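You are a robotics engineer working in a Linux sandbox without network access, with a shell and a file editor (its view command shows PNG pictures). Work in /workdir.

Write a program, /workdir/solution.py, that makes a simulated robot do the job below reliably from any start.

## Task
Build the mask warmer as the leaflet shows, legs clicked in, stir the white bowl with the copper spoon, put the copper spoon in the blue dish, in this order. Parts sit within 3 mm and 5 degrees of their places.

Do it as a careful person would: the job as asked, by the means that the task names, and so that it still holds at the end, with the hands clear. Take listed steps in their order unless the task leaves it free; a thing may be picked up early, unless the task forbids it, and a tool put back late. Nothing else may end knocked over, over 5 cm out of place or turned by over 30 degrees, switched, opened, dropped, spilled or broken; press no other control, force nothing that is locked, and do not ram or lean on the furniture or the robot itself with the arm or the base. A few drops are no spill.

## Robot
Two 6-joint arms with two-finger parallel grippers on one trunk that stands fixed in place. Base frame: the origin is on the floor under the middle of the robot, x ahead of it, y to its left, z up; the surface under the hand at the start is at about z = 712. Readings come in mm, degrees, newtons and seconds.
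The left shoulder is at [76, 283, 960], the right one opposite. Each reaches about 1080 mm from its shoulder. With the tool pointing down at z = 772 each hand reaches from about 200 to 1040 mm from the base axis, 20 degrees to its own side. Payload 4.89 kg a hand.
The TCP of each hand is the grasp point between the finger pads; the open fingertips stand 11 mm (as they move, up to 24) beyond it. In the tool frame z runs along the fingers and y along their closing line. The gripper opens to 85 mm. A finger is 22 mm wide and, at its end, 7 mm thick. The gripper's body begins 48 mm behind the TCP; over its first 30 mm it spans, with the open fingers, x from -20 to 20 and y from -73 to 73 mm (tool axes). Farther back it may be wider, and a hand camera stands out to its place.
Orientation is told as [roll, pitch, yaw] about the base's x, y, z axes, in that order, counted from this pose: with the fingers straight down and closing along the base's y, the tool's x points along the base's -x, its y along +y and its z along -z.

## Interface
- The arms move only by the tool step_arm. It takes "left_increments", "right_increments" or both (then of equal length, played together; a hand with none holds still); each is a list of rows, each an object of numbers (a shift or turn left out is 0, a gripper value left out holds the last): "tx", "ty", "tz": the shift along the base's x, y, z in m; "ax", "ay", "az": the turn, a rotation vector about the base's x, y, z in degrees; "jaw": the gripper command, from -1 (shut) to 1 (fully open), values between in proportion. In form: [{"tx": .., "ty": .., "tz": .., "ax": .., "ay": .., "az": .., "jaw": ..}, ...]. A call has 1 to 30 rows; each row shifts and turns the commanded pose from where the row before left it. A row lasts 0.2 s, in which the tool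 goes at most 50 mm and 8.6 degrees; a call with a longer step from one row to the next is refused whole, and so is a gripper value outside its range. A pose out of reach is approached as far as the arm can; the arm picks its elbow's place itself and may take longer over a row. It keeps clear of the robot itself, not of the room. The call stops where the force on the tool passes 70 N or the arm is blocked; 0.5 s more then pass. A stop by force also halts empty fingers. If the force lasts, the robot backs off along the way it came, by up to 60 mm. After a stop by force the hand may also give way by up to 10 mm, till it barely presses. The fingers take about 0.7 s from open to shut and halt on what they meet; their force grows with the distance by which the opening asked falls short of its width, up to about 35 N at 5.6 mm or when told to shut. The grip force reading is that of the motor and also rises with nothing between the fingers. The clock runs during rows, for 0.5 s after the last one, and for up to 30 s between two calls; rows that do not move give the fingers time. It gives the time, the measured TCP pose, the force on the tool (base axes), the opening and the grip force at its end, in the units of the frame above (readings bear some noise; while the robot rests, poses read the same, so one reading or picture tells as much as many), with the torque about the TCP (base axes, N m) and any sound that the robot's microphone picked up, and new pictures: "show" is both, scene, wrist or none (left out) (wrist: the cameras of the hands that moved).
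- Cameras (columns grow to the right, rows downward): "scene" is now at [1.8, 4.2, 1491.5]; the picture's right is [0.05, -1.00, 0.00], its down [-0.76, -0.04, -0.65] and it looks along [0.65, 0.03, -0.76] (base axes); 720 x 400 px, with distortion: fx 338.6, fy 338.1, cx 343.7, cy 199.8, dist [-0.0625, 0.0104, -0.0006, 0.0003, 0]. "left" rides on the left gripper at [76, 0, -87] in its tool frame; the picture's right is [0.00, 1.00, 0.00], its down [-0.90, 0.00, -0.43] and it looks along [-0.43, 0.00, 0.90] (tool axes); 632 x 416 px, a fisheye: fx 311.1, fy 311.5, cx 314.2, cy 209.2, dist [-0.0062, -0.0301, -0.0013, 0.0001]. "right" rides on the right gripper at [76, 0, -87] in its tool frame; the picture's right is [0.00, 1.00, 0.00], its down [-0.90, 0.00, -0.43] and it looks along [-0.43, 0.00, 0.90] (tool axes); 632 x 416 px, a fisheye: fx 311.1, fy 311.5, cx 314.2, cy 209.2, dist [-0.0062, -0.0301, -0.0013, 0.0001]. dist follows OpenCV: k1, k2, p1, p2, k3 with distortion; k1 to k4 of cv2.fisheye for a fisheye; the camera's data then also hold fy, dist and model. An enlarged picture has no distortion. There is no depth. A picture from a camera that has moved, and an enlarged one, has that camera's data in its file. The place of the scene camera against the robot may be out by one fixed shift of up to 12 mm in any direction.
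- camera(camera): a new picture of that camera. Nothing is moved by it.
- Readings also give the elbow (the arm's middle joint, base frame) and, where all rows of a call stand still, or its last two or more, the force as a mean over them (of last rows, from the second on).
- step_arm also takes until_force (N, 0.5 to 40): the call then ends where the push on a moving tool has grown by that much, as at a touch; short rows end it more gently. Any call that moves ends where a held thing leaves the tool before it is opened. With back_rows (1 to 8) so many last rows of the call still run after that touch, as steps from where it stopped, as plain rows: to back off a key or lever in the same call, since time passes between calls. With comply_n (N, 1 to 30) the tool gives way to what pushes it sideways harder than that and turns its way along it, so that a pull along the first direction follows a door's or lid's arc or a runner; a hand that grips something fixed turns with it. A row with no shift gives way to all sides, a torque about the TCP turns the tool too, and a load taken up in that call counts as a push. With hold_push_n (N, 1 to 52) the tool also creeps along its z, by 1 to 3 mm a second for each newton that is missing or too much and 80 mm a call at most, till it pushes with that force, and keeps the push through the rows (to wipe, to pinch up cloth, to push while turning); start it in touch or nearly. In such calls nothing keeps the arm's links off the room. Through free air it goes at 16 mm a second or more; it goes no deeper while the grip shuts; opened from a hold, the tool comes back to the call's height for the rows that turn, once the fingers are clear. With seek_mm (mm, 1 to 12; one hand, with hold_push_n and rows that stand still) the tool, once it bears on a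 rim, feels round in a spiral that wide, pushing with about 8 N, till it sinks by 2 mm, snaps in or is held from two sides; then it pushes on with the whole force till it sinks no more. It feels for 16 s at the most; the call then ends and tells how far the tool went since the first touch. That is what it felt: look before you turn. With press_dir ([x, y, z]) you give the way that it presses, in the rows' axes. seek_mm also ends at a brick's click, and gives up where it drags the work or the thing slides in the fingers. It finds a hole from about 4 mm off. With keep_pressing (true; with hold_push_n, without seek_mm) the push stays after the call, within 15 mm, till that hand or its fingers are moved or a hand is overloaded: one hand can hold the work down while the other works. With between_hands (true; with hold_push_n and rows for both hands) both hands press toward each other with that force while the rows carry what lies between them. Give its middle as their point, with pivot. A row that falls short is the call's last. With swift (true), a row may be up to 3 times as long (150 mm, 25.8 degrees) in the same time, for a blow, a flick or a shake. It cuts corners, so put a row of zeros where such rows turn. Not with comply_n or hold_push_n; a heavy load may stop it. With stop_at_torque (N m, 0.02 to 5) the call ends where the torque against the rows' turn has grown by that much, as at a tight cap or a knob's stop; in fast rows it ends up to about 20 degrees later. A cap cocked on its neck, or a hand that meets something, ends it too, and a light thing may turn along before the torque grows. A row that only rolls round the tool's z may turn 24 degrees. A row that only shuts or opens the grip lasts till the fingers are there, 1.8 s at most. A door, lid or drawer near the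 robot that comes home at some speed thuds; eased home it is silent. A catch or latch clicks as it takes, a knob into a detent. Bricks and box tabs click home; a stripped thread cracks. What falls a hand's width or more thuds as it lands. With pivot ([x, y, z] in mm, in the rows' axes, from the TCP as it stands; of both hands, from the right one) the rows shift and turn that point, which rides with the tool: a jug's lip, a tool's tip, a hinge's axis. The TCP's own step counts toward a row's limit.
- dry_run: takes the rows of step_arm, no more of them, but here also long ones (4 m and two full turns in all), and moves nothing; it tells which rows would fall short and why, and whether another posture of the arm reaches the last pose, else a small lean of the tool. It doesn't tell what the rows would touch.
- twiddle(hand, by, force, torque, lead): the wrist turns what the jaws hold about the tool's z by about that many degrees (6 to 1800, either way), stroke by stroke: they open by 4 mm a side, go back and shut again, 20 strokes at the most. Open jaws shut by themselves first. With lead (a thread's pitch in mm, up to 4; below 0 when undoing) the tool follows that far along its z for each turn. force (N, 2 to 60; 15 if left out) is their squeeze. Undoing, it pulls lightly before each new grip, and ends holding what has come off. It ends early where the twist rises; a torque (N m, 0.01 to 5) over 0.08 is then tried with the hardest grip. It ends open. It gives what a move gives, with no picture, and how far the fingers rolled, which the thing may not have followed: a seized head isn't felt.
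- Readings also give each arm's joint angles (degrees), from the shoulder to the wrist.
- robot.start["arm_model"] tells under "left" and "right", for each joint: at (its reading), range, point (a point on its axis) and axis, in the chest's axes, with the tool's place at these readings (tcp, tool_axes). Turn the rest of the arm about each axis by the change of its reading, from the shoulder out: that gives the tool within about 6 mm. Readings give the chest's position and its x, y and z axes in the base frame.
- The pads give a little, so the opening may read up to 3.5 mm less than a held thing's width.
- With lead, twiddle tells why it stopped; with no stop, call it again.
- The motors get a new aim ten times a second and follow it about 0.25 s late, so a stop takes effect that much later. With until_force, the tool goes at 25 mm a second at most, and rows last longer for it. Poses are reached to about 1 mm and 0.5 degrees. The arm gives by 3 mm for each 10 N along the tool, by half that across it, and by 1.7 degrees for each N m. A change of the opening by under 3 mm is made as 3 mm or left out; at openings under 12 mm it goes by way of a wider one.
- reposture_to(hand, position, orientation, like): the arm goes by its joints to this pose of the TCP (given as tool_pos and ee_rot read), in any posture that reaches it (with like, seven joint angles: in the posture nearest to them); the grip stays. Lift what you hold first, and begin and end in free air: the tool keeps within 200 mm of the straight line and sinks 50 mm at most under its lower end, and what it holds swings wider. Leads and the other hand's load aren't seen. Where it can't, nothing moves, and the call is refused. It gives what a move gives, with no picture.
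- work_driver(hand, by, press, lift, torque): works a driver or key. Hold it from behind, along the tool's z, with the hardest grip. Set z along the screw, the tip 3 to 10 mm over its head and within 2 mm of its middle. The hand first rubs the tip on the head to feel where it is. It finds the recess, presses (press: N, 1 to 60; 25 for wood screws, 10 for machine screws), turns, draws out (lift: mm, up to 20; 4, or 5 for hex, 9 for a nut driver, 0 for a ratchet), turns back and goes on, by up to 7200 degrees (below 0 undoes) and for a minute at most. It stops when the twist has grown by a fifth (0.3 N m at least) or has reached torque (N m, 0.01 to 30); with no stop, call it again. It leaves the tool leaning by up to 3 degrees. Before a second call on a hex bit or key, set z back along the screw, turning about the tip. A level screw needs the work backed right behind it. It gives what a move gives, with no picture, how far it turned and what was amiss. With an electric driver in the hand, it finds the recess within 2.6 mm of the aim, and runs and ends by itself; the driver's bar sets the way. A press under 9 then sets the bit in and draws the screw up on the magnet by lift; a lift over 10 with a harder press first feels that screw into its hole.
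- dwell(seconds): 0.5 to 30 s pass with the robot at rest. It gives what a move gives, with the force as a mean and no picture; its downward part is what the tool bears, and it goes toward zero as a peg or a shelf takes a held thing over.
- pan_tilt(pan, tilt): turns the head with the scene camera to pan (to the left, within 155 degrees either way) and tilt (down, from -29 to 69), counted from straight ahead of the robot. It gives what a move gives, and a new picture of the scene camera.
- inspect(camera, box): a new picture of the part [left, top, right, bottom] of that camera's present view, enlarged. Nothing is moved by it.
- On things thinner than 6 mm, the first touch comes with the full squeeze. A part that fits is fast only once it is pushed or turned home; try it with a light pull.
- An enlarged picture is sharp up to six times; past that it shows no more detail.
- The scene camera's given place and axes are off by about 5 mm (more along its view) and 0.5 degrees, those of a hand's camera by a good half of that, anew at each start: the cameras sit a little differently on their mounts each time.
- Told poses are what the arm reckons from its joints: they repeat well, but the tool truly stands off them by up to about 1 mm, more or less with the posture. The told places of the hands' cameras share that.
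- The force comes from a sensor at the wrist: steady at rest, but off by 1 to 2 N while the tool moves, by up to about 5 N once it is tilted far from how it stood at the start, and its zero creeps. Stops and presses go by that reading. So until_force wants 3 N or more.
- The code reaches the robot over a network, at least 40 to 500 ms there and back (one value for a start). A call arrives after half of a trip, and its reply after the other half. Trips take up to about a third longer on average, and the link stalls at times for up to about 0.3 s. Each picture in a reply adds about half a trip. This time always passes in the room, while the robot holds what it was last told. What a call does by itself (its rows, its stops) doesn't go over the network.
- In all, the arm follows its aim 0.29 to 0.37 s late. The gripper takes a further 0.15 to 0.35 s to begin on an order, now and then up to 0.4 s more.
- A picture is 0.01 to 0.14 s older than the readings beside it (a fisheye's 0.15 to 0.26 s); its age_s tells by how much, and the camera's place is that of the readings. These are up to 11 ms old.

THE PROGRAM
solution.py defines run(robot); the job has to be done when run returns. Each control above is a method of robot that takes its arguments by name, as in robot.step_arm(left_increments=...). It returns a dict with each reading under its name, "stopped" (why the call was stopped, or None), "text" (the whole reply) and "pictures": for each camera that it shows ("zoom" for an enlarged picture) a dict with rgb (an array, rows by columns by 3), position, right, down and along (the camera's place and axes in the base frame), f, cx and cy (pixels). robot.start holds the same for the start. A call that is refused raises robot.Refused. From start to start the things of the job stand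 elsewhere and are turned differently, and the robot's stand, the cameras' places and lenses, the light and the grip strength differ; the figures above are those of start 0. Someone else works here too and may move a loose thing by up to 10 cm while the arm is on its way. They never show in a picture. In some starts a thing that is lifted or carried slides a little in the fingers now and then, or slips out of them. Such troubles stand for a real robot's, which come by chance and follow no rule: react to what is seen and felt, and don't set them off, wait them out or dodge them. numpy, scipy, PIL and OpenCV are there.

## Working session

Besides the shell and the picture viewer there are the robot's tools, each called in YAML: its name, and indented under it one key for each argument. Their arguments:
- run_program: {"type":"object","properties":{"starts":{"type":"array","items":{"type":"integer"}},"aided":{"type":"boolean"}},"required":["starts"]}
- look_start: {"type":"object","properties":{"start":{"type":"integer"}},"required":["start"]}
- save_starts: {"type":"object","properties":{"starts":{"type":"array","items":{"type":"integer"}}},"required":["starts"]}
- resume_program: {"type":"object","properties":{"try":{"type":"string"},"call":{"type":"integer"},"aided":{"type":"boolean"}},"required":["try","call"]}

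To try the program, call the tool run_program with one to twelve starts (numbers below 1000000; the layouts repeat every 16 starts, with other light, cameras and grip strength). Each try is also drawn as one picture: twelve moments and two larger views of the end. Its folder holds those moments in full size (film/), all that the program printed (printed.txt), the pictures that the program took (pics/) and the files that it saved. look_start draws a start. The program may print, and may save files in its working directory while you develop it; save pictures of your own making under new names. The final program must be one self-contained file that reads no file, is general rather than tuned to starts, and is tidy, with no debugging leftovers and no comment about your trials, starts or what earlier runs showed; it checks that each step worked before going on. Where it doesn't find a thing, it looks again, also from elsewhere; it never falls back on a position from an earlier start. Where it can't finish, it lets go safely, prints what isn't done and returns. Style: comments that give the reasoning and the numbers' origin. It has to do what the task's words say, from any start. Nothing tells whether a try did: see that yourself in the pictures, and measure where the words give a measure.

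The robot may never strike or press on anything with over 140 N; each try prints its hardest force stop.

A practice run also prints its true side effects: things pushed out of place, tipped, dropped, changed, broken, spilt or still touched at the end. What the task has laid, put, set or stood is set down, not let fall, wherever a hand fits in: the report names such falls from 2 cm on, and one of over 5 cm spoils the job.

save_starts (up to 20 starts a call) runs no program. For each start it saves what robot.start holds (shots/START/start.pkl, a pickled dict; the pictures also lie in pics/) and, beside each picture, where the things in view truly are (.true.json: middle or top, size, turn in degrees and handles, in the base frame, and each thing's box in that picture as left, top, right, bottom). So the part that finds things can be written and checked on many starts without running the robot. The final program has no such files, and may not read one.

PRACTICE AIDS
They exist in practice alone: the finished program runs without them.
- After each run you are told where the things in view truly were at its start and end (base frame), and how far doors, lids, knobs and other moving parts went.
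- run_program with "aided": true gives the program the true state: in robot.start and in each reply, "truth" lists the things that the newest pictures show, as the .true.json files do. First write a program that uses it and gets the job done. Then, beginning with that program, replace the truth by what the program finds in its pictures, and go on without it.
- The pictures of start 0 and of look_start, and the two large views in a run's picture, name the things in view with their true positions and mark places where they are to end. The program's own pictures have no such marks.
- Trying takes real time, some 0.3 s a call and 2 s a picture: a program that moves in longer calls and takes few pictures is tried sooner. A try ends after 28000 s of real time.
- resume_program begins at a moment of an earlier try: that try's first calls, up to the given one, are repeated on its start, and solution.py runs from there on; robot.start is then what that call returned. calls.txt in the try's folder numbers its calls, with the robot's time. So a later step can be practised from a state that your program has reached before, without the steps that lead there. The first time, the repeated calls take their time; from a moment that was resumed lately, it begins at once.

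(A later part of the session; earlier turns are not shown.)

```bash
cd /workdir/dev; ls; wc -l p*.py; cat p2_shapes.py
```

```text
all.py
ba.py
ba2.py
ba3.py
ba4.py
blob.py
build.sh
dbg.py
e.py
e1.py
e2.py
e3.py
e4.py
e5.py
ed.py
ex.sh
fade.py
final.py
fixes.pkl
geo.pkl
geo.py
h.py
kin.py
layouts.json
lg.sh
lib0.py
mkstage.py
mont.py
obs.py
ov.py
p1_geom.py
p2.bak
p2_shapes.py
p3.bak
p3_vision.py
p4_arm.py
p5.bak
p5_world.py
p6.bak
p6_job.py
probe2.py
probe_stir.py
recs.py
s1.py
s2.py
st.py
stage.py
sum.sh
t1.py
t10.py
t11.py
t12.py
t13.py
t14.py
t15.py
t16.py
t17.py
t18.py
t19.py
t2.py
t20.py
t21.py
t22.py
t23.py
t24.py
t25.py
t26.py
t27.py
t3.py
t4.py
t5.py
t6.py
t7.py
t8.py
t9.py
util.py
vt.py
   87 p1_geom.py
  244 p2_shapes.py
  243 p3_vision.py
  129 p4_arm.py
  323 p5_world.py
  542 p6_job.py
   13 probe2.py
   20 probe_stir.py
 1601 total


# ------------------------------------------------------------------ shapes
# The parts are found by their edges, which hold up under any light. Each shape has its
# origin in the middle of its underside. The sizes were measured in enlarged pictures.

def line(*corners, step=3.0):
    """Points along a chain of corners, each with its direction."""
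    rows = []
    for a, b in itertools.pairwise(np.array(corners, float)):
        count = max(1, round(norm(b - a) / step))
        share = (np.arange(count)[:, None] + 0.5) / count
        rows.append(np.hstack([a + share * (b - a), np.tile((b - a) / norm(b - a), (count, 1))]))
    return np.vstack(rows)


def circle(radius, z, x=0.0, y=0.0):
    """Points on a level circle, each with its direction."""
    a = np.linspace(0, 2 * np.pi, int(np.clip(3 * radius, 20, 90)), endpoint=False)
    c, s = np.cos(a), np.sin(a)
    return np.column_stack([x + radius * c, y + radius * s, z + 0 * a, -s, c, 0 * a])


def oblong(x, y, z, corner=0.0):
    """A rectangle of these half sizes with rounded corners."""
    angles = np.radians(np.linspace(0, 90, 5 if corner else 1))
    ring = [(sx * (x - corner) + corner * np.cos(a + k * np.pi / 2),
             sy * (y - corner) + corner * np.sin(a + k * np.pi / 2), z)
            for k, (sx, sy) in enumerate([(1, 1), (-1, 1), (-1, -1), (1, -1)]) for a in angles]
    return line(*ring, ring[0])


class Box:
    """A solid between two corners."""

    def __init__(self, low, high):
        self.low, self.high = np.minimum(low, high), np.maximum(low, high)

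    def crossed(self, start, way):
        """Which of the lines from start to start + way pass through it."""
        a, b = (self.low - start) / way, (self.high - start) / way
        enter, leave = np.minimum(a, b).max(1), np.maximum(a, b).min(1)
        return np.maximum(enter, 0) < np.minimum(leave, 1)

    def points(self):
        """Points on its faces, closer together than a leg is thick."""
        ticks = [np.linspace(a, b, int((b - a) / 9) + 2) for a, b in zip(self.low, self.high)]
        grid = np.stack(np.meshgrid(*ticks), -1).reshape(-1, 3)
        return grid[((grid == self.low) | (grid == self.high)).any(1)]


class Tube:
    """An upright tube, solid if its inner radius is 0."""

    def __init__(self, inner, outer, low, high):
        self.inner, self.outer, self.low, self.high = inner, outer, low, high

    def crossed(self, start, way):
        """Which of the lines from start to start + way pass through its wall."""
        ends = np.clip((np.array([[self.low], [self.high]]) - start[:, 2]) / way[:, 2], 0, 1)
        first, last = ends.min(0), ends.max(0)
        nearest = -(start[:, :2] * way[:, :2]).sum(1) / (way[:, :2] ** 2).sum(1)
        radii = [norm(start[:, :2] + t[:, None] * way[:, :2], axis=1)
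                 for t in (first, last, np.clip(nearest, first, last))]
        return (first < last) & (radii[2] < self.outer) & (np.maximum(*radii[:2]) >= self.inner)

    def points(self):
        """Points on its two rims."""
        return np.vstack([circle(self.outer, z)[:, :3] for z in (self.low, self.high)])


class Shape:
    """edges: points with directions. solids: what hides edges. walls: round walls, whose outline
    depends on the viewpoint, as (radius, z) below and above. period: the turn after which it
    looks the same (0 if round). colour: a test that should hold at the points of patch, and not
    at those of halo. least: the share of its edges that shows under any light."""

    def __init__(self, name, edges, solids=(), walls=(), period=0, colour=None, patch=None, halo=(), least=0.6):
        self.name, self.edges = name, np.vstack(edges)
        self.solids, self.walls, self.period, self.least = solids, walls, period, least
        self.colour, self.patch, self.halo = colour, patch, np.reshape(halo, (-1, 3))
        self.radius = norm(self.edges[:, :2], axis=1).max()
        self.points = np.vstack([self.edges[::3, :3], *(solid.points() for solid in solids)])
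        self.height = self.points[:, 2].max()
        self.size = norm(self.points - self.height / 2 * UP, axis=1).max()

    def middle(self, T):
        return apply(T, self.height / 2 * UP)

    def outline(self, T, eye):
        """The edges as seen from the point eye, in the shape's own frame."""
        eye = apply(inv(T), eye)
        rows = [self.edges]
        for (r0, z0), (r1, z1) in self.walls:
            slope = (r1 - r0) / (z1 - z0)
            reach = (r0 + slope * (eye[2] - z0)) / max(norm(eye[:2]), 1e-6)
            if abs(reach) < 1:
                for side in (-1, 1):
                    a = np.arctan2(eye[1], eye[0]) + side * np.arccos(reach)
                    out = np.array([np.cos(a), np.sin(a), 0])
                    rows.append(line(r0 * out + z0 * UP, r1 * out + z1 * UP, step=2.0))
        return np.vstack(rows)


class Bowl(Shape):
    def outline(self, T, eye):
        """Its oil stays level. White on white shows no edge, so its lip counts only where the
        ground lies behind it, and the shoulder inside its lip only where the oil does."""
        eye = apply(inv(T), eye)
        lip, shoulder, oil, foot = circle(61.4, 63.2), circle(52.8, 56.3), circle(48.8, OIL), circle(50.3, 2.3)
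        oil[:, 2] -= oil[:, :2] @ T[2, :2]

        def before(ring, other):
            share = (other[0, 2] - eye[2]) / (ring[0, 2] - eye[2])
            return norm(eye[:2] + share * (ring[:, :2] - eye[:2]), axis=1) < other[0, 0]

        return np.vstack([lip[~before(lip, foot)], shoulder[before(shoulder, circle(48, OIL))], oil, foot])


def disc(inner, outer, z):
    """Points on a level ring between two radii."""
    return np.vstack([circle(r, z)[::3, :3] for r in np.linspace(inner, outer, 3)])


def stripes(a, b, *sides):
    """Points from a to b, set off along y by each of the sides."""
    return np.vstack([line(a, b)[:, :3] + (0, side, 0) for side in sides])


# Colours are told against the table around the thing, which takes the light's own colour out:
# how much lighter, redder (red over green) and yellower (green over blue), in logarithms.
# The limits are wide, since colour only has to tell apart things whose outlines are alike.
def glass_red(light, red, yellow):
    return (light < -0.2) & (red > 0.26)


def wax(light, red, yellow):
    return (light > 0.02) & (red < 0.09) & (yellow - red > 0.08)


def golden(light, red, yellow):
    return yellow > 0.3


def blue(light, red, yellow):
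    return (light > -0.3) & (red + yellow < -0.3)


def slate(light, red, yellow):
    return (light < -0.1) & (red + yellow < -0.15)


def walnut(light, red, yellow):
    return (light < -0.2) & (red > 0)


def copper(light, red, yellow):
    return red > 0.11


# The legs' holes in the base and the plate, and those in the block. Solids are a little smaller
# than the parts, so that they don't hide the parts' own edges.
SOCKETS = [(x, y) for x in (-52, 52) for y in (-52, 52)]
SLOTS = [(x, 0) for x in (-75, -25, 25, 75)]
BASE = Shape("base", [oblong(75, 75, 20), circle(25, 20)] + [circle(4.5, 20, *s) for s in SOCKETS],
             [Box((-74, -74, 0), (74, 74, 19.5))], period=90,
             colour=slate, patch=disc(35, 65, 20))
BLOCK = Shape("leg block", [oblong(100, 25, 20)], [Box((-99, -24, 0), (99, 24, 19.5))], period=180,
              colour=walnut, patch=oblong(92, 18, 20)[::2, :3], least=0.5)
CUP = Shape("cup", [circle(24, 30), circle(21, 30), circle(24, 0)], [Tube(21.5, 23.5, 0, 29.5)],
            [((24, 0), (24, 30))], colour=glass_red, patch=disc(17, 22, 30), least=0.7)
CANDLE = Shape("candle", [circle(18.9, 39.3), circle(18.9, 1)], [Tube(0, 18.4, 0, 39)],
               [((19, 1), (19, 39))], colour=wax, patch=disc(5, 14, 40), least=0.7)
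LEG = Shape("leg", [circle(7, 11), circle(7, 76.8), circle(3, 77.5), circle(1.2, 89.5)[::2]],
            [Tube(0, 3.5, 0, 11), Tube(0, 6.7, 11, 76.8), Tube(0, 2.7, 77, 85.8)],
            [((7, 11), (7, 76.8)), ((3, 77), (3, 85.8)), ((3, 85.8), (1.2, 89.5))], colour=golden, least=0.56,
            patch=stripes((0, 0, 15), (0, 0, 73), -3, 3), halo=stripes((0, 0, 15), (0, 0, 73), -14, 14))
PLATE = Shape("plate", [oblong(70, 70, 5), circle(20, 5), circle(55.5, 18.5), circle(53.5, 16)]
              + [circle(4, 5, *s) for s in SOCKETS],
              [Box((-69, -69, 0), (69, 69, 4.5)), Tube(54.5, 57.5, 5, 17.5)], period=90, least=0.55)
# The oil's surface, over the bowl's underside.
OIL = 23.3
BOWL = Bowl("bowl", [circle(61.4, 63.2), circle(48.8, OIL), circle(50.3, 0)],
            [Tube(0, 49.5, 1, 20), Tube(51, 53, 20, 40), Tube(53.2, 56, 40, 56), Tube(57, 60.5, 59.5, 62)],
            colour=golden, patch=disc(30, 44, OIL), least=0.55)
DISH = Shape("dish", [oblong(106, 36, 12, 20)], [Box((-100, -30, 0), (100, 30, 3))], period=180,
             colour=blue, patch=oblong(80, 15, 5)[::2, :3])
# One side of the spoon, from the end of its handle to the tip of its bowl: x, half width, z.
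SPOON_SIDE = np.array([
    (-87.5, 0, 2.3), (-86, 3, 2.3), (-83, 5.7, 2.3), (-78, 6.3, 2.8), (-64, 5.9, 5.4), (-44, 4.9, 9), (-24, 3.7, 12.6),
    (-4, 2.8, 15.5), (16, 2.3, 15.5), (26, 2.3, 11.3), (35, 2.8, 8.4), (37.4, 8, 8.8), (43.5, 13.3, 9), (52.4, 16.2, 9),
    (62, 16.5, 9), (73, 14, 8.6), (82, 8.8, 8.5), (86, 4, 8.5), (87.5, 0, 8.3)])
SPOON = Shape("spoon", [line(*SPOON_SIDE), line(*SPOON_SIDE * (1, -1, 1))], period=360, colour=copper, least=0.52,
              patch=np.vstack([stripes((-75, 0, 4), (0, 0, 15), 0), disc(4, 11, 6) + (60, 0, 0)]),
              halo=np.vstack([stripes((-75, 0, 4), (20, 0, 10), -15, 15), stripes((45, 0, 8), (75, 0, 8), -26, 26)]))

# These two hide what they stand on, and they sag in the fingers, which can take them only by a side.
BROAD = (PLATE, BOWL)
# A leg that has fallen lies on its side, and the spoon may lie face down, on its neck and its tip.
ON_ITS_SIDE = pose((-44, 0, 7), turn((0, 90, 0)))
FACE_DOWN = pose((0, 0, 17.5), turn((0, 6.5, 0)) @ turn((180, 0, 0)))
LYING_LEG = Shape("lying leg", [oblong(33, 7, 7)], period=180, colour=golden,
                  patch=apply(ON_ITS_SIDE, LEG.patch), halo=stripes((-27, 0, 7), (27, 0, 7), -14, 14))
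# Dropped in the bowl, it lies from the far wall over the near lip, at about 30 degrees.
PROPPED = pose((0, 0, 40), turn((0, 30, 0)))
PROPPED_SPOON = Shape("propped spoon", [line(*apply(PROPPED, SPOON_SIDE * (1, side, 1))) for side in (-1, 1)],
                      period=360, colour=copper, patch=apply(PROPPED, SPOON.patch))
# Where a part may come to rest: the outline to search for, the part's poses in that outline's
# frame, and heights over the table. The base and the block are 20 mm high, their holes end at
# 9 mm, and what lies on the legs is at about 95 mm.
LANDINGS = {CUP: [(CUP, [pose()], (0, 10, 20))], CANDLE: [(CANDLE, [pose()], (0, 20))],
            LEG: [(LYING_LEG, [ON_ITS_SIDE], (0, 10, 20)), (LEG, [pose()], (9,))],
            PLATE: [(PLATE, [pose()], (0, 95))], BOWL: [(BOWL, [pose()], (0, 95))],
            SPOON: [(SPOON, [pose(), FACE_DOWN], (0, 20)), (PROPPED_SPOON, [PROPPED, PROPPED @ FACE_DOWN], (95,))]}
# The room that the finished warmer takes up over its base, with 5 mm to spare.
WARMER = [Box((-75, -75, 0), (75, 75, 96)), Tube(0, 66, 0, 160)]


def landings(shape):
    """What the robot doesn't lift can only stand on the table."""
    return LANDINGS.get(shape, [(shape, [pose()], (0,))])


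def fingertip(gap):
    """How far the fingertips stand beyond the TCP: the linkage swings them on an arc."""
    return np.interp(gap, [0, 14, 25, 37, 48, 60, 85], [23.9, 24.4, 24.0, 22.8, 21.2, 18.8, 11.1])


def hand_solids(gap):
    """The gripper in the tool frame, a little oversize, for masking it in its camera's pictures."""
    tip, half = fingertip(gap), gap / 2
    solids = [Box((-40, -48, -260), (40, 48, -62))]
    for s in (-1, 1):
        solids += [Box((-13, s * (half - 0.7), tip - 40), (13, s * (half + 10), tip + 2)),
                   Box((-11, s * half, tip - 40), (11, s * (half + 17), tip - 5)),
                   Box((-21, s * (half - 1), tip - 60), (21, s * (half + 24), tip - 38)),
                   Box((-21, s * 5, -85), (21, s * (67 + gap / 9), tip - 56))]
    return solids


@functools.cache
def hand_points(gap):
    """Points all over the gripper and the housing of its camera, in the tool frame."""
    return np.vstack([box.points() for box in [*hand_solids(gap), Box((45, -24, -125), (102, 24, -70))]])
```

```bash
cd /workdir/dev; cat p3_vision.py
```

```text
# ------------------------------------------------------------------ pictures

class View:
    """A picture with its camera. blockers: (pose, solids) of what rides with that camera."""

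    def __init__(self, picture, blockers=()):
        self.picture, self.blockers = picture, list(blockers)
        axes = np.column_stack([picture[k] for k in ("right", "down", "along")])
        self.camera = pose(picture["position"], axes)

    def logs(self):
        """In logarithms an edge is as strong in shade as in the sun; the 20 keeps the grain down."""
        return np.log(cv2.GaussianBlur(np.float32(self.picture["rgb"]), (0, 0), 0.8) + 20)

    def project(self, points):
        """The pixels of points. What lies over 60 degrees off a fisheye's axis is put out of the picture."""
        c = self.picture
        x, y, z = np.moveaxis(apply(inv(self.camera), points), -1, 0)
        if c.get("model") == "fisheye":
            r = np.hypot(x, y) + 1e-9
            a = np.arctan2(r, z)
            scale = np.where(a < 1.05, a * np.polyval([*c["dist"][::-1], 1], a * a), 9) / r
        else:
            scale = 1 / np.maximum(z, 1e-3)
            if c.get("model") == "radial":
                # Only for aiming enlargements, so the tiny tangential terms are left out.
                scale = scale * np.polyval([c["dist"][1], c["dist"][0], 1], (x * x + y * y) * scale ** 2)
        return np.stack([c["f"] * x * scale + c["cx"], c.get("fy", c["f"]) * y * scale + c["cy"]], -1)

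    def inside(self, pixels, border=3):
        return ((pixels >= border) & (pixels < np.array(self.picture["rgb"].shape[1::-1]) - border)).all(-1)

    def sees(self, points, blockers=()):
        """Which points are in the picture and not behind one of the solids."""
        eye = self.camera[:3, 3]
        seen = self.inside(self.project(points))
        starts = points + 0.8 * (eye - points) / norm(eye - points, axis=1, keepdims=True)
        for T, solids in [*self.blockers, *blockers]:
            start = apply(inv(T), starts)
            way = apply(inv(T), eye) - start + 1e-7
            for solid in solids:
                seen &= ~solid.crossed(start, way)
        return seen

    def pixel(self, point):
        """The size of a pixel at that point, in mm."""
        return norm(point - self.camera[:3, 3]) / self.picture["f"]

    def tints(self):
        """Each pixel's lightness, redness and yellowness against the median of the 30 cm around it."""
        cell = max(4.0, 20 * self.picture["f"] / (self.camera[2, 3] - TABLE))
        coarse = cv2.resize(self.logs, None, fx=1 / cell, fy=1 / cell, interpolation=cv2.INTER_AREA)
        around = cv2.resize(median_filter(coarse, (15, 15, 1)), self.logs.shape[1::-1])
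        return (self.logs - around) @ np.float32([[1 / 3, 1, 0], [1 / 3, -1, 1], [1 / 3, 0, -1]])

    def tinted(self, colour, points):
        """Which of these points (rows by columns of them) pass that colour test."""
        pixels = self.project(points)
        return colour(*np.moveaxis(sample(self.tints, pixels), -1, 0)) & self.inside(pixels)


def stitched(tiles):
    """One picture from enlargements that share their camera's place and axes."""
    f = tiles[0]["f"]
    corners = np.vstack([(np.array([(0, 0), t["rgb"].shape[1::-1]]) - (t["cx"], t["cy"])) * f / t["f"]
                         for t in tiles])
    (left, top), (width, height) = corners.min(0), np.ptp(corners, axis=0).astype(int)
    rgb = np.zeros((height, width, 3), np.uint8)
    for t in tiles:
        k = f / t["f"]
        shift = np.array([[k, 0, -left - k * t["cx"]], [0, k, -top - k * t["cy"]]])
        cv2.warpAffine(np.uint8(t["rgb"]), shift, (width, height), rgb, borderMode=cv2.BORDER_TRANSPARENT)
    return dict(tiles[0], rgb=rgb, fy=f, cx=-left, cy=-top)


def sample(image, pixels):
    return cv2.remap(image, np.clip(pixels, -9, 9999).astype(np.float32), None, cv2.INTER_LINEAR,
                     borderMode=cv2.BORDER_REPLICATE)


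def edge_matches(view, shape, T, window, others=()):
    """For each visible edge point of the shape at T, the picture's edge within window mm of it.
    Gives the points (shape frame), the edges' pixels, their normals, and whether one was found."""
    rows = shape.outline(T, view.camera[:3, 3])
    rows = rows[view.sees(apply(T, rows[:, :3]), [(T, shape.solids), *others])]
    if not len(rows):
        return np.zeros((0, 3)), np.zeros((0, 2)), np.zeros((0, 2)), np.zeros(0, bool)
    pixels = view.project(apply(T, rows[:, :3]))
    along = view.project(apply(T, rows[:, :3] + 0.1 * rows[:, 3:])) - pixels
    along /= norm(along, axis=1, keepdims=True) + 1e-12
    normal = along[:, ::-1] * (1, -1)
    span = max(2.0, window / view.pixel(T[:3, 3]))
    offsets = np.arange(-np.ceil(span) - 2, np.ceil(span) + 2.1, 0.5)
    across = pixels[:, None] + offsets[:, None] * normal[:, None]
    cuts = [sample(view.logs, across + k * along[:, None]) for k in (-1.5, 0, 1.5)]
    profile = np.mean(cuts, 0)
    slope = norm(profile[:, 2:] - profile[:, :-2], axis=2)
    before, here, after, offsets = slope[:, :-2], slope[:, 1:-1], slope[:, 2:], offsets[2:-2]
    # The table's grain and soft shadows stay under 0.02 a pixel. Shiny parts are full of edges, so one
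    # has to run within 27 degrees of the right way. Of several a strong, near one is taken.
    askew = norm(cuts[2] - cuts[0], axis=2)[:, 2:-2] / 3
    peak = (here >= before) & (here > after) & (here > np.maximum(0.02, 2 * askew)) & (abs(offsets) <= span)
    merit = peak * np.sqrt(here) * np.exp(-(offsets / span) ** 2)
    index = np.arange(len(rows)), merit.argmax(1)
    curve = np.minimum(before[index] - 2 * here[index] + after[index], -1e-9)
    offset = offsets[index[1]] + np.clip(0.25 * (before[index] - after[index]) / curve, -0.5, 0.5)
    found = merit.max(1) > 0
    # Where the picture is burnt out, a missing edge tells nothing.
    keep = found | (profile[:, profile.shape[1] // 2].max(1) < np.log(252 + 20))
    return rows[keep, :3], (pixels + offset[:, None] * normal)[keep], normal[keep], found[keep]


def misses(view, T, matches):
    """How far, in pixels, the shape at T lies from the edges that were matched."""
    points, edges, normal, found = matches
    return ((view.project(apply(T, points[found])) - edges[found]) * normal[found]).sum(1)


def agreement(views, shape, T, others=()):
    """The share of the shape's visible edge points that lie on an edge, and their number."""
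    close = count = 0
    for view in views:
        matches = edge_matches(view, shape, T, 1.0, others)
        close += np.sum(abs(misses(view, T, matches)) < max(1.2, 0.5 / view.pixel(T[:3, 3])))
        count += len(matches[0])
    return close / max(1, count), count


def fit(views, shape, T, freedom, others=(), windows=(4, 2, 1, 1)):
    """Draws the shape from T onto the edges in one or more views. freedom holds the ways in which
    it may move, one a row, each as long as such a move is likely to be."""
    freedom = np.array(freedom, float)
    x, unit = np.zeros(len(freedom)), np.eye(len(freedom))
    for window in windows:
        matched = [(view, edge_matches(view, shape, nudged(T, x @ freedom), window, others),
                    max(0.6, window / 4 / view.pixel(T[:3, 3]))) for view in views]
        for _ in range(3):
            miss, *moved = [np.concatenate([misses(view, P, matches) / scale for view, matches, scale in matched])
                            for P in (nudged(T, (x + d) @ freedom) for d in (0, *0.01 * unit))]
            slopes = (moved - miss) / 0.01
            # Stray edges count less. Neighbours err alike, so all together count as 20 readings.
            weights = 20 / max(20, len(miss)) / (1 + miss ** 2)
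            x -= np.linalg.solve(slopes * weights @ slopes.T + unit, slopes * weights @ miss + x)
    return nudged(T, x @ freedom)


def wide_fit(views, shape, T, freedom, others=(), stride=0.3, enough=0.8, leaps=()):
    """fit draws the shape over no more than some 3 mm, so it is begun anew at strides to either side
    along each freedom, and after each of the leaps, till enough of the edges agree or that makes no
    clear difference any more."""
    nudges = [k * stride * np.array(way) for way in freedom for k in range(-3, 4)] + list(leaps)
    T = fit(views, shape, T, freedom, others)
    share = agreement(views, shape, T, others)[0]
    while share < enough:
        tries = [fit(views, shape, nudged(T, nudge), freedom, others) for nudge in nudges]
        shares = [agreement(views, shape, other, others)[0] for other in tries]
        if max(shares) < share + 0.04:
            break
        T, share = tries[np.argmax(shares)], max(shares)
    return T


# Freedoms: a thing that stands slides and turns. A camera that is off along its view also shows
# it too high or too low, and one that has fallen may be tilted as well.
SLIDES = np.diag([6, 6, 0, 0, 0, 5])[[0, 1, 5]]
FLOATS = np.vstack([SLIDES, (0, 0, 7, 0, 0, 0)])


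def tumbles(shape, T):
    """The freedom of a thing that may lie any way near T."""
    return [*np.diag([5] * 6)[:3], *(about(T, shape.middle(T), 6 * axis) for axis in np.eye(3))]


def colour_share(view, shape, T, others=()):
    """How much more of the shape's own face has its colour than of the ground beside it."""
    if shape.colour is None:
        return 1.0
    shares = []
    for points in (apply(T, shape.patch), apply(T, shape.halo)):
        points = points[view.sees(points, others)]
        shares.append(view.tinted(shape.colour, points[None]).mean() if len(points) else 0.0)
    return shares[0] - shares[1]


def foot_first(views, T):
    """A lying leg's pose the right way round: its foot is brass, and the pin on its top is steel."""
    foot, pin = (np.mean([sample(view.tints, view.project(apply(T, [[(0, 0, z) for z in heights]])))[..., 2]
                          for view in views]) for heights in (range(2, 6), range(82, 86)))
    print('   ends', round(foot,2), round(pin,2)) #DBG
    return T if foot > pin else T @ pose((0, 0, 88), turn((180, 0, 0)))


def search(view, shape, centre, reach, cell, count=4):
    """The likeliest poses of a shape that stands at the height of centre, within reach of it.
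    The picture is redrawn as a plan at each height where the shape has edges, and the edges of
    the plan are matched against the shape's, at every place and turn."""
    rim = int(norm(shape.halo[:, :2], axis=1).max(initial=shape.radius) / cell) + 2
    ticks = np.arange(-int(reach / cell) - rim, int(reach / cell) + rim + 1) * cell
    grid = np.stack([*np.meshgrid(ticks, ticks), np.zeros((len(ticks),) * 2)], -1) + centre
    rows = shape.edges[(shape.edges[:, 2] > 1.5)]
    levels = np.round(rows[:, 2] / 4)
    smooth = cv2.GaussianBlur(view.logs, (0, 0), max(0.3, 0.35 * cell / view.pixel(centre)))
    plans = {}
    for level in np.unique(levels):
        pixels = view.project(grid + rows[levels == level, 2].mean() * UP)
        dy, dx = np.gradient(sample(smooth, pixels), axis=(0, 1))
        # Directions as doubled angles, so that light-to-dark and dark-to-light count alike;
        # the strength levels off, so that a faint whole outline beats a bright piece of one.
        weight = view.inside(pixels) / ((dx * dx + dy * dy).sum(2) + 0.04 ** 2)
        plans[level] = [cv2.GaussianBlur(np.float32(weight * part.sum(2)), (0, 0), 0.8)
                        for part in (dx * dx - dy * dy, 2 * dx * dy)]
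    if shape.colour:
        tinted = np.float32(view.tinted(shape.colour, grid + shape.patch[:, 2].mean() * UP))

    def match(plan, points, values):
        """For each place, the sum of the plan's cells under these points, times their values."""
        stamp = np.zeros((2 * rim + 1,) * 2, np.float32)
        cells = np.round(points[:, :2] / cell).astype(int) + rim
        np.add.at(stamp, (cells[:, 1], cells[:, 0]), values)
        return cv2.matchTemplate(plan, stamp, cv2.TM_CCORR)

    yaws = np.arange(0, shape.period or 1, np.degrees(2 * cell / shape.radius) if shape.period else 1)
    best, best_yaw = -np.inf, 0.0
    for yaw in yaws:
        R = turn(yaw * UP)
        doubled = 2 * (np.arctan2(rows[:, 4], rows[:, 3]) + np.radians(yaw + 90))
        score = sum(match(plan, rows[levels == level, :3] @ R.T, wave(doubled[levels == level]) / len(rows))
                    for level, pair in plans.items() for plan, wave in zip(pair, (np.cos, np.sin)))
        if shape.colour:
            inner, outer = (match(tinted, p @ R.T, 1 / max(1, len(p))) for p in (shape.patch, shape.halo))
            score = score * (0.3 + 0.7 * np.maximum(inner - outer, 0))
        best, best_yaw = np.maximum(score, best), np.where(score > best, yaw, best_yaw)
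    places = grid[rim:-rim, rim:-rim]
    found = []
    for _ in range(count):
        index = np.unravel_index(best.argmax(), best.shape)
        found.append((float(best[index]), flat(*places[index], best_yaw[index])))
        best[norm(places - places[index], axis=2) < 0.4 * shape.radius] = -np.inf
    return found
```

```bash
cd /workdir/dev; cat p1_geom.py p4_arm.py p5_world.py
```

```text
"""Builds the mask warmer, stirs its bowl and lays the spoon in its dish, all with the left hand.

The leaflet's order is: the cup into the base, the candle into the cup, the four legs into the base,
the plate onto the legs, the bowl into the plate's ring.

The head's camera tells roughly where things are. The hand's camera then measures each from close by,
by fitting its outline to the picture's edges: just before it is taken, while it is in the fingers, and
once it has been set down. The last millimetres down are always gone by feel. A step that goes wrong
raises Trouble and is begun again from what the cameras then show.

Lengths are in mm, angles in degrees and forces in N.
"""
import functools
import itertools

import cv2
import numpy as np
from scipy.ndimage import median_filter
from scipy.optimize import least_squares
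from scipy.spatial import Delaunay, KDTree
from scipy.spatial.transform import Rotation


# ------------------------------------------------------------------ poses
# A pose is a 4x4 matrix, in the base frame unless it is said otherwise.

# The table's height as it is told; the fingertips measure it before anything is taken.
TABLE = 712.0
UP = np.array([0.0, 0.0, 1.0])
inv = np.linalg.inv
norm = np.linalg.norm


def turn(vector):
    """Rotation matrix of a rotation vector in degrees."""
    return Rotation.from_rotvec(np.asarray(vector, float), degrees=True).as_matrix()


def turn_vector(R):
    return Rotation.from_matrix(R[:3, :3]).as_rotvec(degrees=True)


def pose(place=(0, 0, 0), R=np.eye(3)):
    T = np.eye(4)
    T[:3, :3], T[:3, 3] = R, place
    return T


def flat(x, y, z, yaw=0.0):
    """A level pose."""
    return pose((x, y, z), turn(yaw * UP))


def raised(T, height):
    return pose(height * UP) @ T


def nudged(T, d):
    """T shifted by d[:3] and turned about its own origin by d[3:] (degrees)."""
    return pose(T[:3, 3] + d[:3], turn(d[3:]) @ T[:3, :3])


def about(T, point, axis):
    """The nudge that turns T about an axis through a point."""
    return np.concatenate([np.cross(np.radians(axis), T[:3, 3] - point), axis])


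def apply(T, points):
    return np.asarray(points, float) @ T[:3, :3].T + T[:3, 3]


def heading(vector):
    return np.degrees(np.arctan2(vector[1], vector[0]))


def tilt(T):
    """Angle between a part's own up and the vertical."""
    return np.degrees(np.arccos(np.clip(T[2, 2], -1, 1)))


def apart(A, B):
    """Level distance between two poses."""
    return norm(A[:2, 3] - B[:2, 3])


def wrap(angle, period=360):
    return (angle + period / 2) % period - period / 2


# ------------------------------------------------------------------ the arm

# The tool's axes at an orientation of [0, 0, 0].
DOWN = np.diag([-1.0, 1.0, -1.0])
# From arm_model: where the left arm's first two axes cross.
SHOULDER = np.array([60.0, 420.0, 960.0])


class Trouble(Exception):
    """A step did not go as it should."""


def tool(yaw, lean=(0, 0)):
    """The tool's axes: leant about its own level x and y, and then turned about the vertical."""
    return turn(yaw * UP) @ turn((*lean, 0)) @ DOWN


def posture(T):
    """For the left tool at T: the arm's direction, the span from its shoulder to its wrist, and
    the last joint's angle. The lengths are those of arm_model."""
    wrist = T[:3, 3] - 242 * T[:3, 2] - SHOULDER
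    azimuth = np.arctan2(wrist[1], wrist[0]) + np.arcsin(min(1, 134 / norm(wrist[:2])))
    side = np.array([-np.sin(azimuth), np.cos(azimuth), 0])
    link = np.cross(T[:3, 2], side)
    link /= norm(link)
    roll = heading((-link @ T[:3, 0], -link @ T[:3, 1]))
    return np.degrees(azimuth), norm(wrist + 134 * side - 100 * link), roll


def within_reach(T, margin=22):
    """The arm is straight at 817 mm and its last joint ends at 175 degrees; both get a margin."""
    _, span, roll = posture(T)
    return span < 817 - margin and abs(roll) < 169


def drawn_in(T):
    """T, shifted toward the shoulder if the arm would have to be all but straight for it."""
    azimuth, span, _ = posture(T)
    return pose(turn(azimuth * UP) @ (min(0, 1.1 * (807 - span)), 0, 0)) @ T


def route(start, goal, step):
    """Poses from start to goal that begin and end gently, no more than step mm and 7 degrees apart.
    Yaw and lean change apart from each other, so a level load stays level, and the yaw goes the
    way round that the last joint can follow."""
    ends = []
    for T in (start, goal):
        _, _, z, w = Rotation.from_matrix(T[:3, :3] @ DOWN).as_quat()
        azimuth, _, roll = posture(T)
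        yaw = azimuth + roll + wrap(2 * heading((w, z)) - azimuth - roll)
        ends.append(np.array([*T[:3, 3], yaw, *turn_vector(turn(-yaw * UP) @ T[:3, :3] @ DOWN)[:2]]))
    change = ends[1] - ends[0]
    # Half way, the eased motion is 1.5 times as fast as its mean.
    count = int(1.5 * max(norm(change[:3]) / step, norm(change[3:]) / 7)) + 1
    shares = np.arange(1, count + 1) / count
    return [pose(p[:3], tool(p[3], p[4:])) for p in ends[0] + np.outer(shares ** 2 * (3 - 2 * shares), change)]


class Arm:
    """One arm, with its latest readings."""

    def __init__(self, robot, side):
        self.robot, self.side, self.reply = robot, side, robot.start

    @property
    def pose(self):
        R = Rotation.from_euler("xyz", self.reply[f"{self.side}_ee_rot"], degrees=True).as_matrix()
        return pose(self.reply[f"{self.side}_tool_pos"], R @ DOWN)

    @property
    def gap(self):
        return self.reply[f"{self.side}_grip_width"]

    def play(self, rows, **options):
        """Plays the rows and tells why they were stopped, if they were."""
        for first in range(0, len(rows), 30):
            self.reply = self.robot.step_arm(**{f"{self.side}_increments": rows[first:first + 30]}, **options)
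            if self.reply["stopped"]:
                break
        return self.reply["stopped"]

    def rows(self, poses):
        """Rows are counted from the measured pose, which also makes up for sag and backlash."""
        steps = [(*(b[:3, 3] - a[:3, 3]) / 1000, *turn_vector(b[:3, :3] @ a[:3, :3].T))
                 for a, b in itertools.pairwise([self.pose, *poses])]
        return [dict(zip(("tx", "ty", "tz", "ax", "ay", "az"), map(float, step))) for step in steps]

    def follow(self, poses):
        """Goes through free air, to within three times the arm's usual error. The still rows let it
        come to rest for a picture."""
        for _ in range(2):
            stopped = self.play(self.rows(poses) + [{}, {}])
            if stopped:
                raise Trouble(stopped)
            if norm(self.pose[:3, 3] - poses[-1][:3, 3]) < 3:
                return
            poses = route(self.pose, poses[-1], 15)
        raise Trouble("the arm fell short of its aim")

    def move(self, goal, step=40):
        self.follow(route(self.pose, goal, step))

    def creep(self, goal, step, force):
        """Goes straight to goal at step mm a row, and tells whether a touch ended that early."""
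        change = goal[:3, 3] - self.pose[:3, 3]
        count = int(norm(change) / step) + 1
        poses = [pose(self.pose[:3, 3] + change * (k + 1) / count, self.pose[:3, :3]) for k in range(count)]
        stopped = self.play(self.rows(poses) + [{}], until_force=force)
        if stopped and "left the tool" in stopped:
            raise Trouble(stopped)
        return bool(stopped)

    def push(self, force, **options):
        """Pushes straight down, and tells whether something was heard to snap in."""
        self.play([{}] * 6, hold_push_n=force, press_dir=[0, 0, -1], **options)
        return "heard: snap" in self.reply["text"]

    def ease_off(self):
        """Takes back a push, which leaves the aim about half a millimetre too deep for each newton."""
        for _ in range(3):
            force = self.reply[f"{self.side}_ft_force"][2]
            if force > 2.5:
                self.play([{"tz": force * 0.48 / 2000}] * 2 + [{}, {}])

    def open(self, gap):
        """Sets the fingers gap mm apart, of 85 at the most; 0 shuts them with their whole force."""
        self.play([{"jaw": gap / 42.5 - 1}, {}])


# ------------------------------------------------------------------ what stands where

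# Beside the robot and high up, where the arms hide nothing of the table from the head.
PARK = {"left": (450, 540, 1150), "right": (330, -620, 1150)}
# With the camera this far off, the fingertips stay over the leaflet, which stands 270 mm high.
OVER_ALL = 440


class Thing:
    """A thing's pose is kept relative to what carries it (another thing, the arm, or None for the
    table), so that it goes along when that moves. One that is doubtful may lie any way."""

    def __init__(self, shape, T, support=None):
        self.shape, self.doubtful = shape, False
        self.put(T, support)

    def put(self, T, support):
        self.support, self.local = support, inv(support.pose) @ T if support else T

    @property
    def pose(self):
        return self.support.pose @ self.local if self.support else self.local

    @property
    def middle(self):
        return self.shape.middle(self.pose)

    @property
    def points(self):
        return apply(self.pose, self.shape.points)

    @property
    def top(self):
        return self.points[:, 2].max()

    def seen_at(self, T):
        """Takes over a pose from a picture: of the turns that look alike, the nearest to the old one."""
        turned = heading((inv(self.pose) @ T)[:, 0])
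        alike = turned - wrap(turned, self.shape.period) if self.shape.period else turned
        self.put(T @ flat(0, 0, 0, -alike), self.support)


class Cell:
    """The arm, the cameras and all that is known about the things on the table."""

    def __init__(self, robot):
        self.robot, self.arm, self.idle_arm = robot, Arm(robot, "left"), Arm(robot, "right")
        # ground: points over which things have been seen to stand, and where there must be table.
        self.things, self.table, self.ground = [], TABLE, []
        self.lens = View(robot.start["pictures"]["left"])
        self.mount = inv(self.arm.pose) @ self.lens.camera
        self.mount_error, self.calibrated = np.zeros(6), False

    @property
    def load(self):
        return next((t for t in self.things if t.support is self.arm), None)

    @property
    def standing(self):
        """The freedom of a thing that stands, in the pictures of the hand's camera."""
        return SLIDES if self.calibrated else FLOATS

    def solids(self, but=()):
        """Poses and solids of the things whose places are known."""
        return [(t.pose, t.shape.solids) for t in self.things if t not in but and (t.support or not t.doubtful)]

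    # -------------------------------------------------------------- moving

    def bulk(self, gap):
        """Points that outline the hand and its load, in the tool frame."""
        load = [apply(self.load.local, self.load.shape.points)] if self.load else []
        return np.vstack([hand_points(gap), *load])

    def covered(self, points, height, but, planned=()):
        """Whether one of the points is inside a thing, or has one within that height over it.
        planned: poses and solids of things that are yet to come."""
        return any(solid.crossed(apply(inv(P), points), np.tile(height * P[2, :3] + 1e-7, (len(points), 1))).any()
                   for P, solids in [*self.solids(but), *planned] for solid in solids)

    def clear(self, T, gap, but, planned=()):
        """Whether the hand can come straight down to T. Its fingertips may touch what is under them."""
        points = apply(raised(T, 5), hand_points(gap))
        return points[:, 2].min() > self.table and not self.covered(points, 200, but, planned)

    def safe_height(self, T):
        """The height of the TCP at which the hand and its load, near T, pass 18 mm over each thing
        that they come within 25 mm of. The table's other odds and ends are not known; they get 35 mm."""
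        points = apply(T, self.bulk(self.arm.gap)[::5])
        floor = np.full(len(points), self.table + 35)
        for thing in self.things:
            if thing is not self.load:
                spread = norm(thing.points[:, :2] - thing.middle[:2], axis=1).max()
                near = norm(points[:, :2] - thing.middle[:2], axis=1) < spread + 25
                floor[near] = np.maximum(floor[near], thing.top)
        return T[2, 3] + (floor + 18 - points[:, 2]).max()

    def travel(self, goal):
        """Goes up, across and down to goal, no higher than it takes to clear the things on the way.
        Of the 50 mm that a row allows, a load gets less, and the oil least, so that it doesn't slop."""
        step = 40 if not self.load else 22 if self.load.shape is BOWL else 32
        start = self.arm.pose
        height = max(max(T[2, 3], self.safe_height(T)) for T in [start, *route(start, goal, 25)])
        stops = [start, *(raised(T, height - T[2, 3]) for T in (start, goal)), goal]
        self.arm.follow([drawn_in(T) for a, b in itertools.pairwise(stops) for T in route(a, b, step)])

    # -------------------------------------------------------------- seeing

    def aimed(self, picture=None, hand=None):
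        """A view of the hand's camera, put right by the mount's error. Without a picture it only
        tells what would be seen."""
        hand = self.arm.pose if hand is None else hand
        view = View(picture or self.lens.picture, [(hand, hand_solids(self.arm.gap))])
        told = view.camera if picture else hand @ self.mount
        view.camera = nudged(told, (self.mount_error.reshape(2, 3) @ hand[:3, :3].T).ravel())
        return view

    def look(self, point, radius):
        """A picture of all within radius of a point: enlarged, unless that needs the whole view.
        A box of 110 pixels is the sixth of the view past which there is no more detail."""
        view = self.aimed()
        size = np.array(view.picture["rgb"].shape[1::-1])
        half = max(55, int(radius / view.pixel(point)))
        if half > 140:
            return self.aimed(self.robot.camera(camera="left")["pictures"]["left"])
        x, y = np.clip(view.project(point), half, size - half).astype(int).tolist()
        reply = self.robot.inspect(camera="left", box=[x - half, y - half, x + half, y + half])
        return self.aimed(reply["pictures"]["zoom"])

    def overview(self):
        """As much of the table as the arm can reach, seen from the head in four enlarged quarters."""
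        self.travel(pose(PARK["left"], DOWN))
        whole = View(self.robot.start["pictures"]["scene"])
        pixels = whole.project([(x, y, self.table) for x in (270, 700, 1150) for y in (-520, 0, 560)])
        size = whole.picture["rgb"].shape[1::-1]
        xs, ys = np.linspace(np.clip(pixels.min(0), 0, size), np.clip(pixels.max(0), 0, size), 3).T.astype(int)
        boxes = [[int(v) for v in (xs[i], ys[j], xs[i + 1], ys[j + 1])] for i in (0, 1) for j in (0, 1)]
        return View(stitched([self.robot.inspect(camera="scene", box=b)["pictures"]["zoom"] for b in boxes]))

    def guesses(self, overview, shape):
        """Where the overview suggests that a thing stands, the likeliest place first."""
        found = search(overview, shape, np.array([700, 0, self.table]), 480, 2.5 if shape.period else 2, 6)
        # The head's camera may be a centimetre off, so the match is judged with the height left free.
        merits = [score * agreement([overview], shape, wide_fit([overview], shape, T, FLOATS, enough=0.75))[0]
                  * (not self.covered([shape.middle(T)], 0, ())) for score, T in found]
        return [found[i][1] for i in np.argsort(merits)[::-1]]

    def viewpoint(self, point, distance, roll=0):
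        """A pose of the hand that shows the point from that distance, leaning no more than the
        reach asks for. With a load the point is looked at beside it, and only the spoon may lean.
        sight is the line from the camera to the point, in the tool's axes."""
        azimuth = posture(pose(point, DOWN))[0]
        if self.load and self.load.shape is not SPOON:
            sight = (-0.1, -np.clip(self.load.local[1, 3] / 130, -0.4, 0.4), 0.92)
            level = turn(heading(self.load.pose[:, 0]) * UP) @ self.load.local[:3, :3].T
            options = [turn(yaw * UP) @ level for yaw in sorted(range(-180, 180, 20), key=abs)]
        else:
            sight = (-0.25, 0.25, 0.93) if self.load else (-0.37, 0, 0.93)
            options = [turn(turn(azimuth * UP) @ (0, -lean, 0)) @ tool(azimuth + roll) for lean in range(0, 50, 5)]
        for R in options:
            T = pose(point - R @ (distance * np.array(sight) + self.mount[:3, 3]), R)
            T = raised(T, max(0, self.safe_height(T) - T[2, 3]))
            if within_reach(T):
                return T
        raise Trouble("it is out of reach")

    def visit(self, point, radius, distance, roll=0):
        """Goes to look at a point."""
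        self.travel(self.viewpoint(point, distance, roll))
        return self.look(point, radius)

    def recognise(self, views, thing, T, freedom, stricter=0.0, **search_options):
        """The thing's pose near T, or None if the pictures don't bear it out. Under 25 edge points,
        some 6 cm of outline, could agree by chance."""
        others = self.solids(but=[thing])
        T = wide_fit(views, thing.shape, T, freedom, others, **search_options)
        share, count = agreement(views, thing.shape, T, others)
        return T if count >= 25 and share > thing.shape.least + stricter else None

    def merit(self, views, thing, T):
        """How well the pictures show a thing at T: 0 where another thing is, and 0 for the wrong
        colour, unless nearly all edges agree. (Colours are told against the table, so they are
        less sure on other ground.) What is mostly hidden counts less."""
        shape, others = thing.shape, self.solids(but=[thing])
        share, count = agreement(views, shape, T, others)
        merit = share * count / (count + 25)
        coloured = merit > 0.75 or max(colour_share(view, shape, T, others) for view in views) > 0.12
        # The spoon is too thin to have solids, and its handle looks much like a leg that lies.
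        handle = shape is LEG and any((abs(apply(inv(t.pose), shape.middle(T))[:2]) < (90, 9)).all()
                                      for t in self.things if t.shape is SPOON)
        return merit if coloured and not handle and not self.covered([shape.middle(T)], 0, [thing]) else 0

    def confirm(self, thing, view=None):
        """Checks from here that a thing is about where it was, and notes its exact place."""
        T = self.recognise([view or self.look(thing.middle, thing.shape.size + 20)], thing, thing.pose, SLIDES)
        if T is not None:
            thing.seen_at(T)
        return T is not None

    def spot(self, thing):
        """Looks for a thing that stands within 35 mm of where it is expected."""
        shape, place = thing.shape, thing.pose[:3, 3]
        view = self.visit(thing.middle, shape.radius + 50, OVER_ALL)
        for _, guess in search(view, shape, place, 35, 1.4, 2):
            T = self.recognise([view], thing, guess, self.standing)
            if T is not None and self.merit([view], thing, T):
                thing.seen_at(raised(T, place[2] - T[2, 3]))
                return True
        return False

    def stations(self, thing):
        """Where to look for a lost thing, how far around, and with what roll of the hand: at its
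        last place, then as far as it may have rolled or been moved, then where the head suggests."""
        yield from ((thing.middle[:2], reach, roll) for reach, roll in ((60, 0), (200, 0), (200, 80), (200, -80)))
        if not self.load:
            overview = self.overview()
            for outline, _, _ in landings(thing.shape):
                yield from ((T[:2, 3], 200, 0) for T in self.guesses(overview, outline)[:2])

    def suspects(self, view, thing, point, reach):
        """Poses near a point of the table in which the picture may show the thing: each with the
        freedom that it has, and a handicap. A pose that is free to tilt always fits a bit better, and
        things come to rest on the table more often than on each other."""
        shape, others = thing.shape, self.solids(but=[thing])
        for outline, rests, levels in landings(shape):
            for level in levels:
                guesses = search(view, outline, np.array([*point, self.table + level]), reach, 1.2 + reach / 250)
                for T in (guess @ rest for _, guess in guesses for rest in rests):
                    ways = [(self.standing, 0), (tumbles(shape, T), 0.12)]
                    for freedom, handicap in ways if shape in LANDINGS else ways[:1]:
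                        yield fit([view], shape, T, freedom, others), freedom, handicap + 0.04 * bool(level)

    def seek(self, thing):
        """Finds a thing whichever way it lies. What one picture suggests has to hold from another
        side before the hand goes near. Two near pictures then tell its height and its tilt."""
        shape, tried = thing.shape, []

        def ranked(views, suspects):
            """The suspects that the pictures support, the best first."""
            merits = [(self.merit(views, thing, s[0]) - s[2], s) for s in suspects if s[0] is not None]
            print('   ranked', shape.name, len(views), [(round(float(m),2), _p(s[0])) for m,s in sorted(merits,key=lambda m:-m[0])[:3]]) #DBG
            return [suspect for merit, suspect in sorted(merits, key=lambda m: -m[0]) if merit > 0.3]

        def borne_out(views, suspects):
            """The same, once they have been fitted to these pictures."""
            return ranked(views, [(self.recognise(views, thing, s[0], s[1]), *s[1:]) for s in suspects])

        for point, reach, roll in self.stations(thing):
            view = self.visit(np.array([*point, self.table]), reach + shape.size, OVER_ALL, roll)
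            suspects = ranked([view], [s for s in self.suspects(view, thing, point, reach)
                                       if all(norm(shape.middle(s[0]) - place) > 15 for place in tried)])
            if not suspects:
                continue
            tried.append(shape.middle(suspects[0][0]))
            suspects = [s for s in suspects if norm(shape.middle(s[0]) - tried[-1]) < 50][:8]
            rolls = roll - np.copysign(80, roll), roll
            if not borne_out([self.visit(tried[-1], shape.size + 25, OVER_ALL, rolls[0])], suspects):
                continue
            views = [self.visit(tried[-1], shape.size + 25, 240, roll) for roll in rolls[not self.calibrated:]]
            for T, _, _ in borne_out(views, suspects):
                if shape not in LANDINGS:
                    return thing.seen_at(raised(T, self.table - T[2, 3]))
                return thing.put(foot_first(views, T) if shape is LEG and tilt(T) > 50 else T, None)
        raise Trouble(f"the {shape.name} was not found")

    def locate(self, thing):
        """What stands on another thing has moved with it, so that is looked for first, if it can be seen."""
        if not self.load:
            self.arm.open(85)
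        if thing.support and thing.shape not in BROAD:
            self.locate(thing.support)
            found = self.confirm(thing) or not thing.doubtful and self.spot(thing)
        else:
            found = not thing.doubtful and self.spot(thing)
        if not found:
            self.seek(thing)
        thing.doubtful = tilt(thing.pose) > 20
        self.ground.append(thing.points[:, :2])

    def calibrate(self, base):
        """The hand's camera sits up to 7 mm off its told place, mostly along its view. Seen with the
        hand turned three ways, the base is in one place only for the right error of the mount."""
        self.mount_error = np.zeros(6)
        shots = []
        for roll in (-90, 0, 90):
            view = self.visit(apply(base.pose, (0, 0, BASE.height)), 120, 260, roll)
            T = search(view, BASE, base.pose[:3, 3], 30, 1.5, 1)[0][1]
            T = self.recognise([view], base, T, np.diag([10, 10, 6, 0.4, 0.4, 3]))
            if T is None:
                raise Trouble("the base was not where it had been")
            base.seen_at(T)
            shots.append((view.picture, self.arm.pose, edge_matches(view, BASE, base.pose, 1)))
            base.seen_at(flat(*T[:2, 3], self.table, heading(T[:, 0])))

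        def residuals(x):
            """x counts in likely errors of the mount and the base. The edges err alike, so count an eighth."""
            self.mount_error = x[:6] * (2, 2, 5, 0.3, 0.3, 0.3)
            T = nudged(base.pose, x[6:] @ SLIDES)
            return np.concatenate([x, *(misses(self.aimed(p, hand), T, m) / 8 for p, hand, m in shots)])

        x = least_squares(residuals, np.zeros(9), loss="soft_l1").x
        if np.percentile(8 * abs(residuals(x)), 80) > 2:
            raise Trouble("the base moved while it was measured")
        base.seen_at(nudged(base.pose, x[6:] @ SLIDES))
        self.calibrated = True

    def feel_table(self, base):
        """One view can't tell a height from the camera's error along its view, so the shut
        fingertips touch the top of the base, between its recess and its edge."""
        spot = apply(base.pose, (50, 0, BASE.height))
        goal = pose(spot + fingertip(0) * UP, tool(posture(pose(spot, DOWN))[0]))
        self.arm.open(0)
        self.travel(raised(goal, 20))
        if not self.arm.creep(raised(goal, -15), 2, 4):
            raise Trouble("the base was not felt")
        step = self.arm.pose[2, 3] - goal[2, 3]
        self.table += step
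        for thing in self.things:
            if not thing.support:
                thing.put(raised(thing.pose, step), None)
        self.arm.move(raised(self.arm.pose, 30))
        self.arm.open(85)
```

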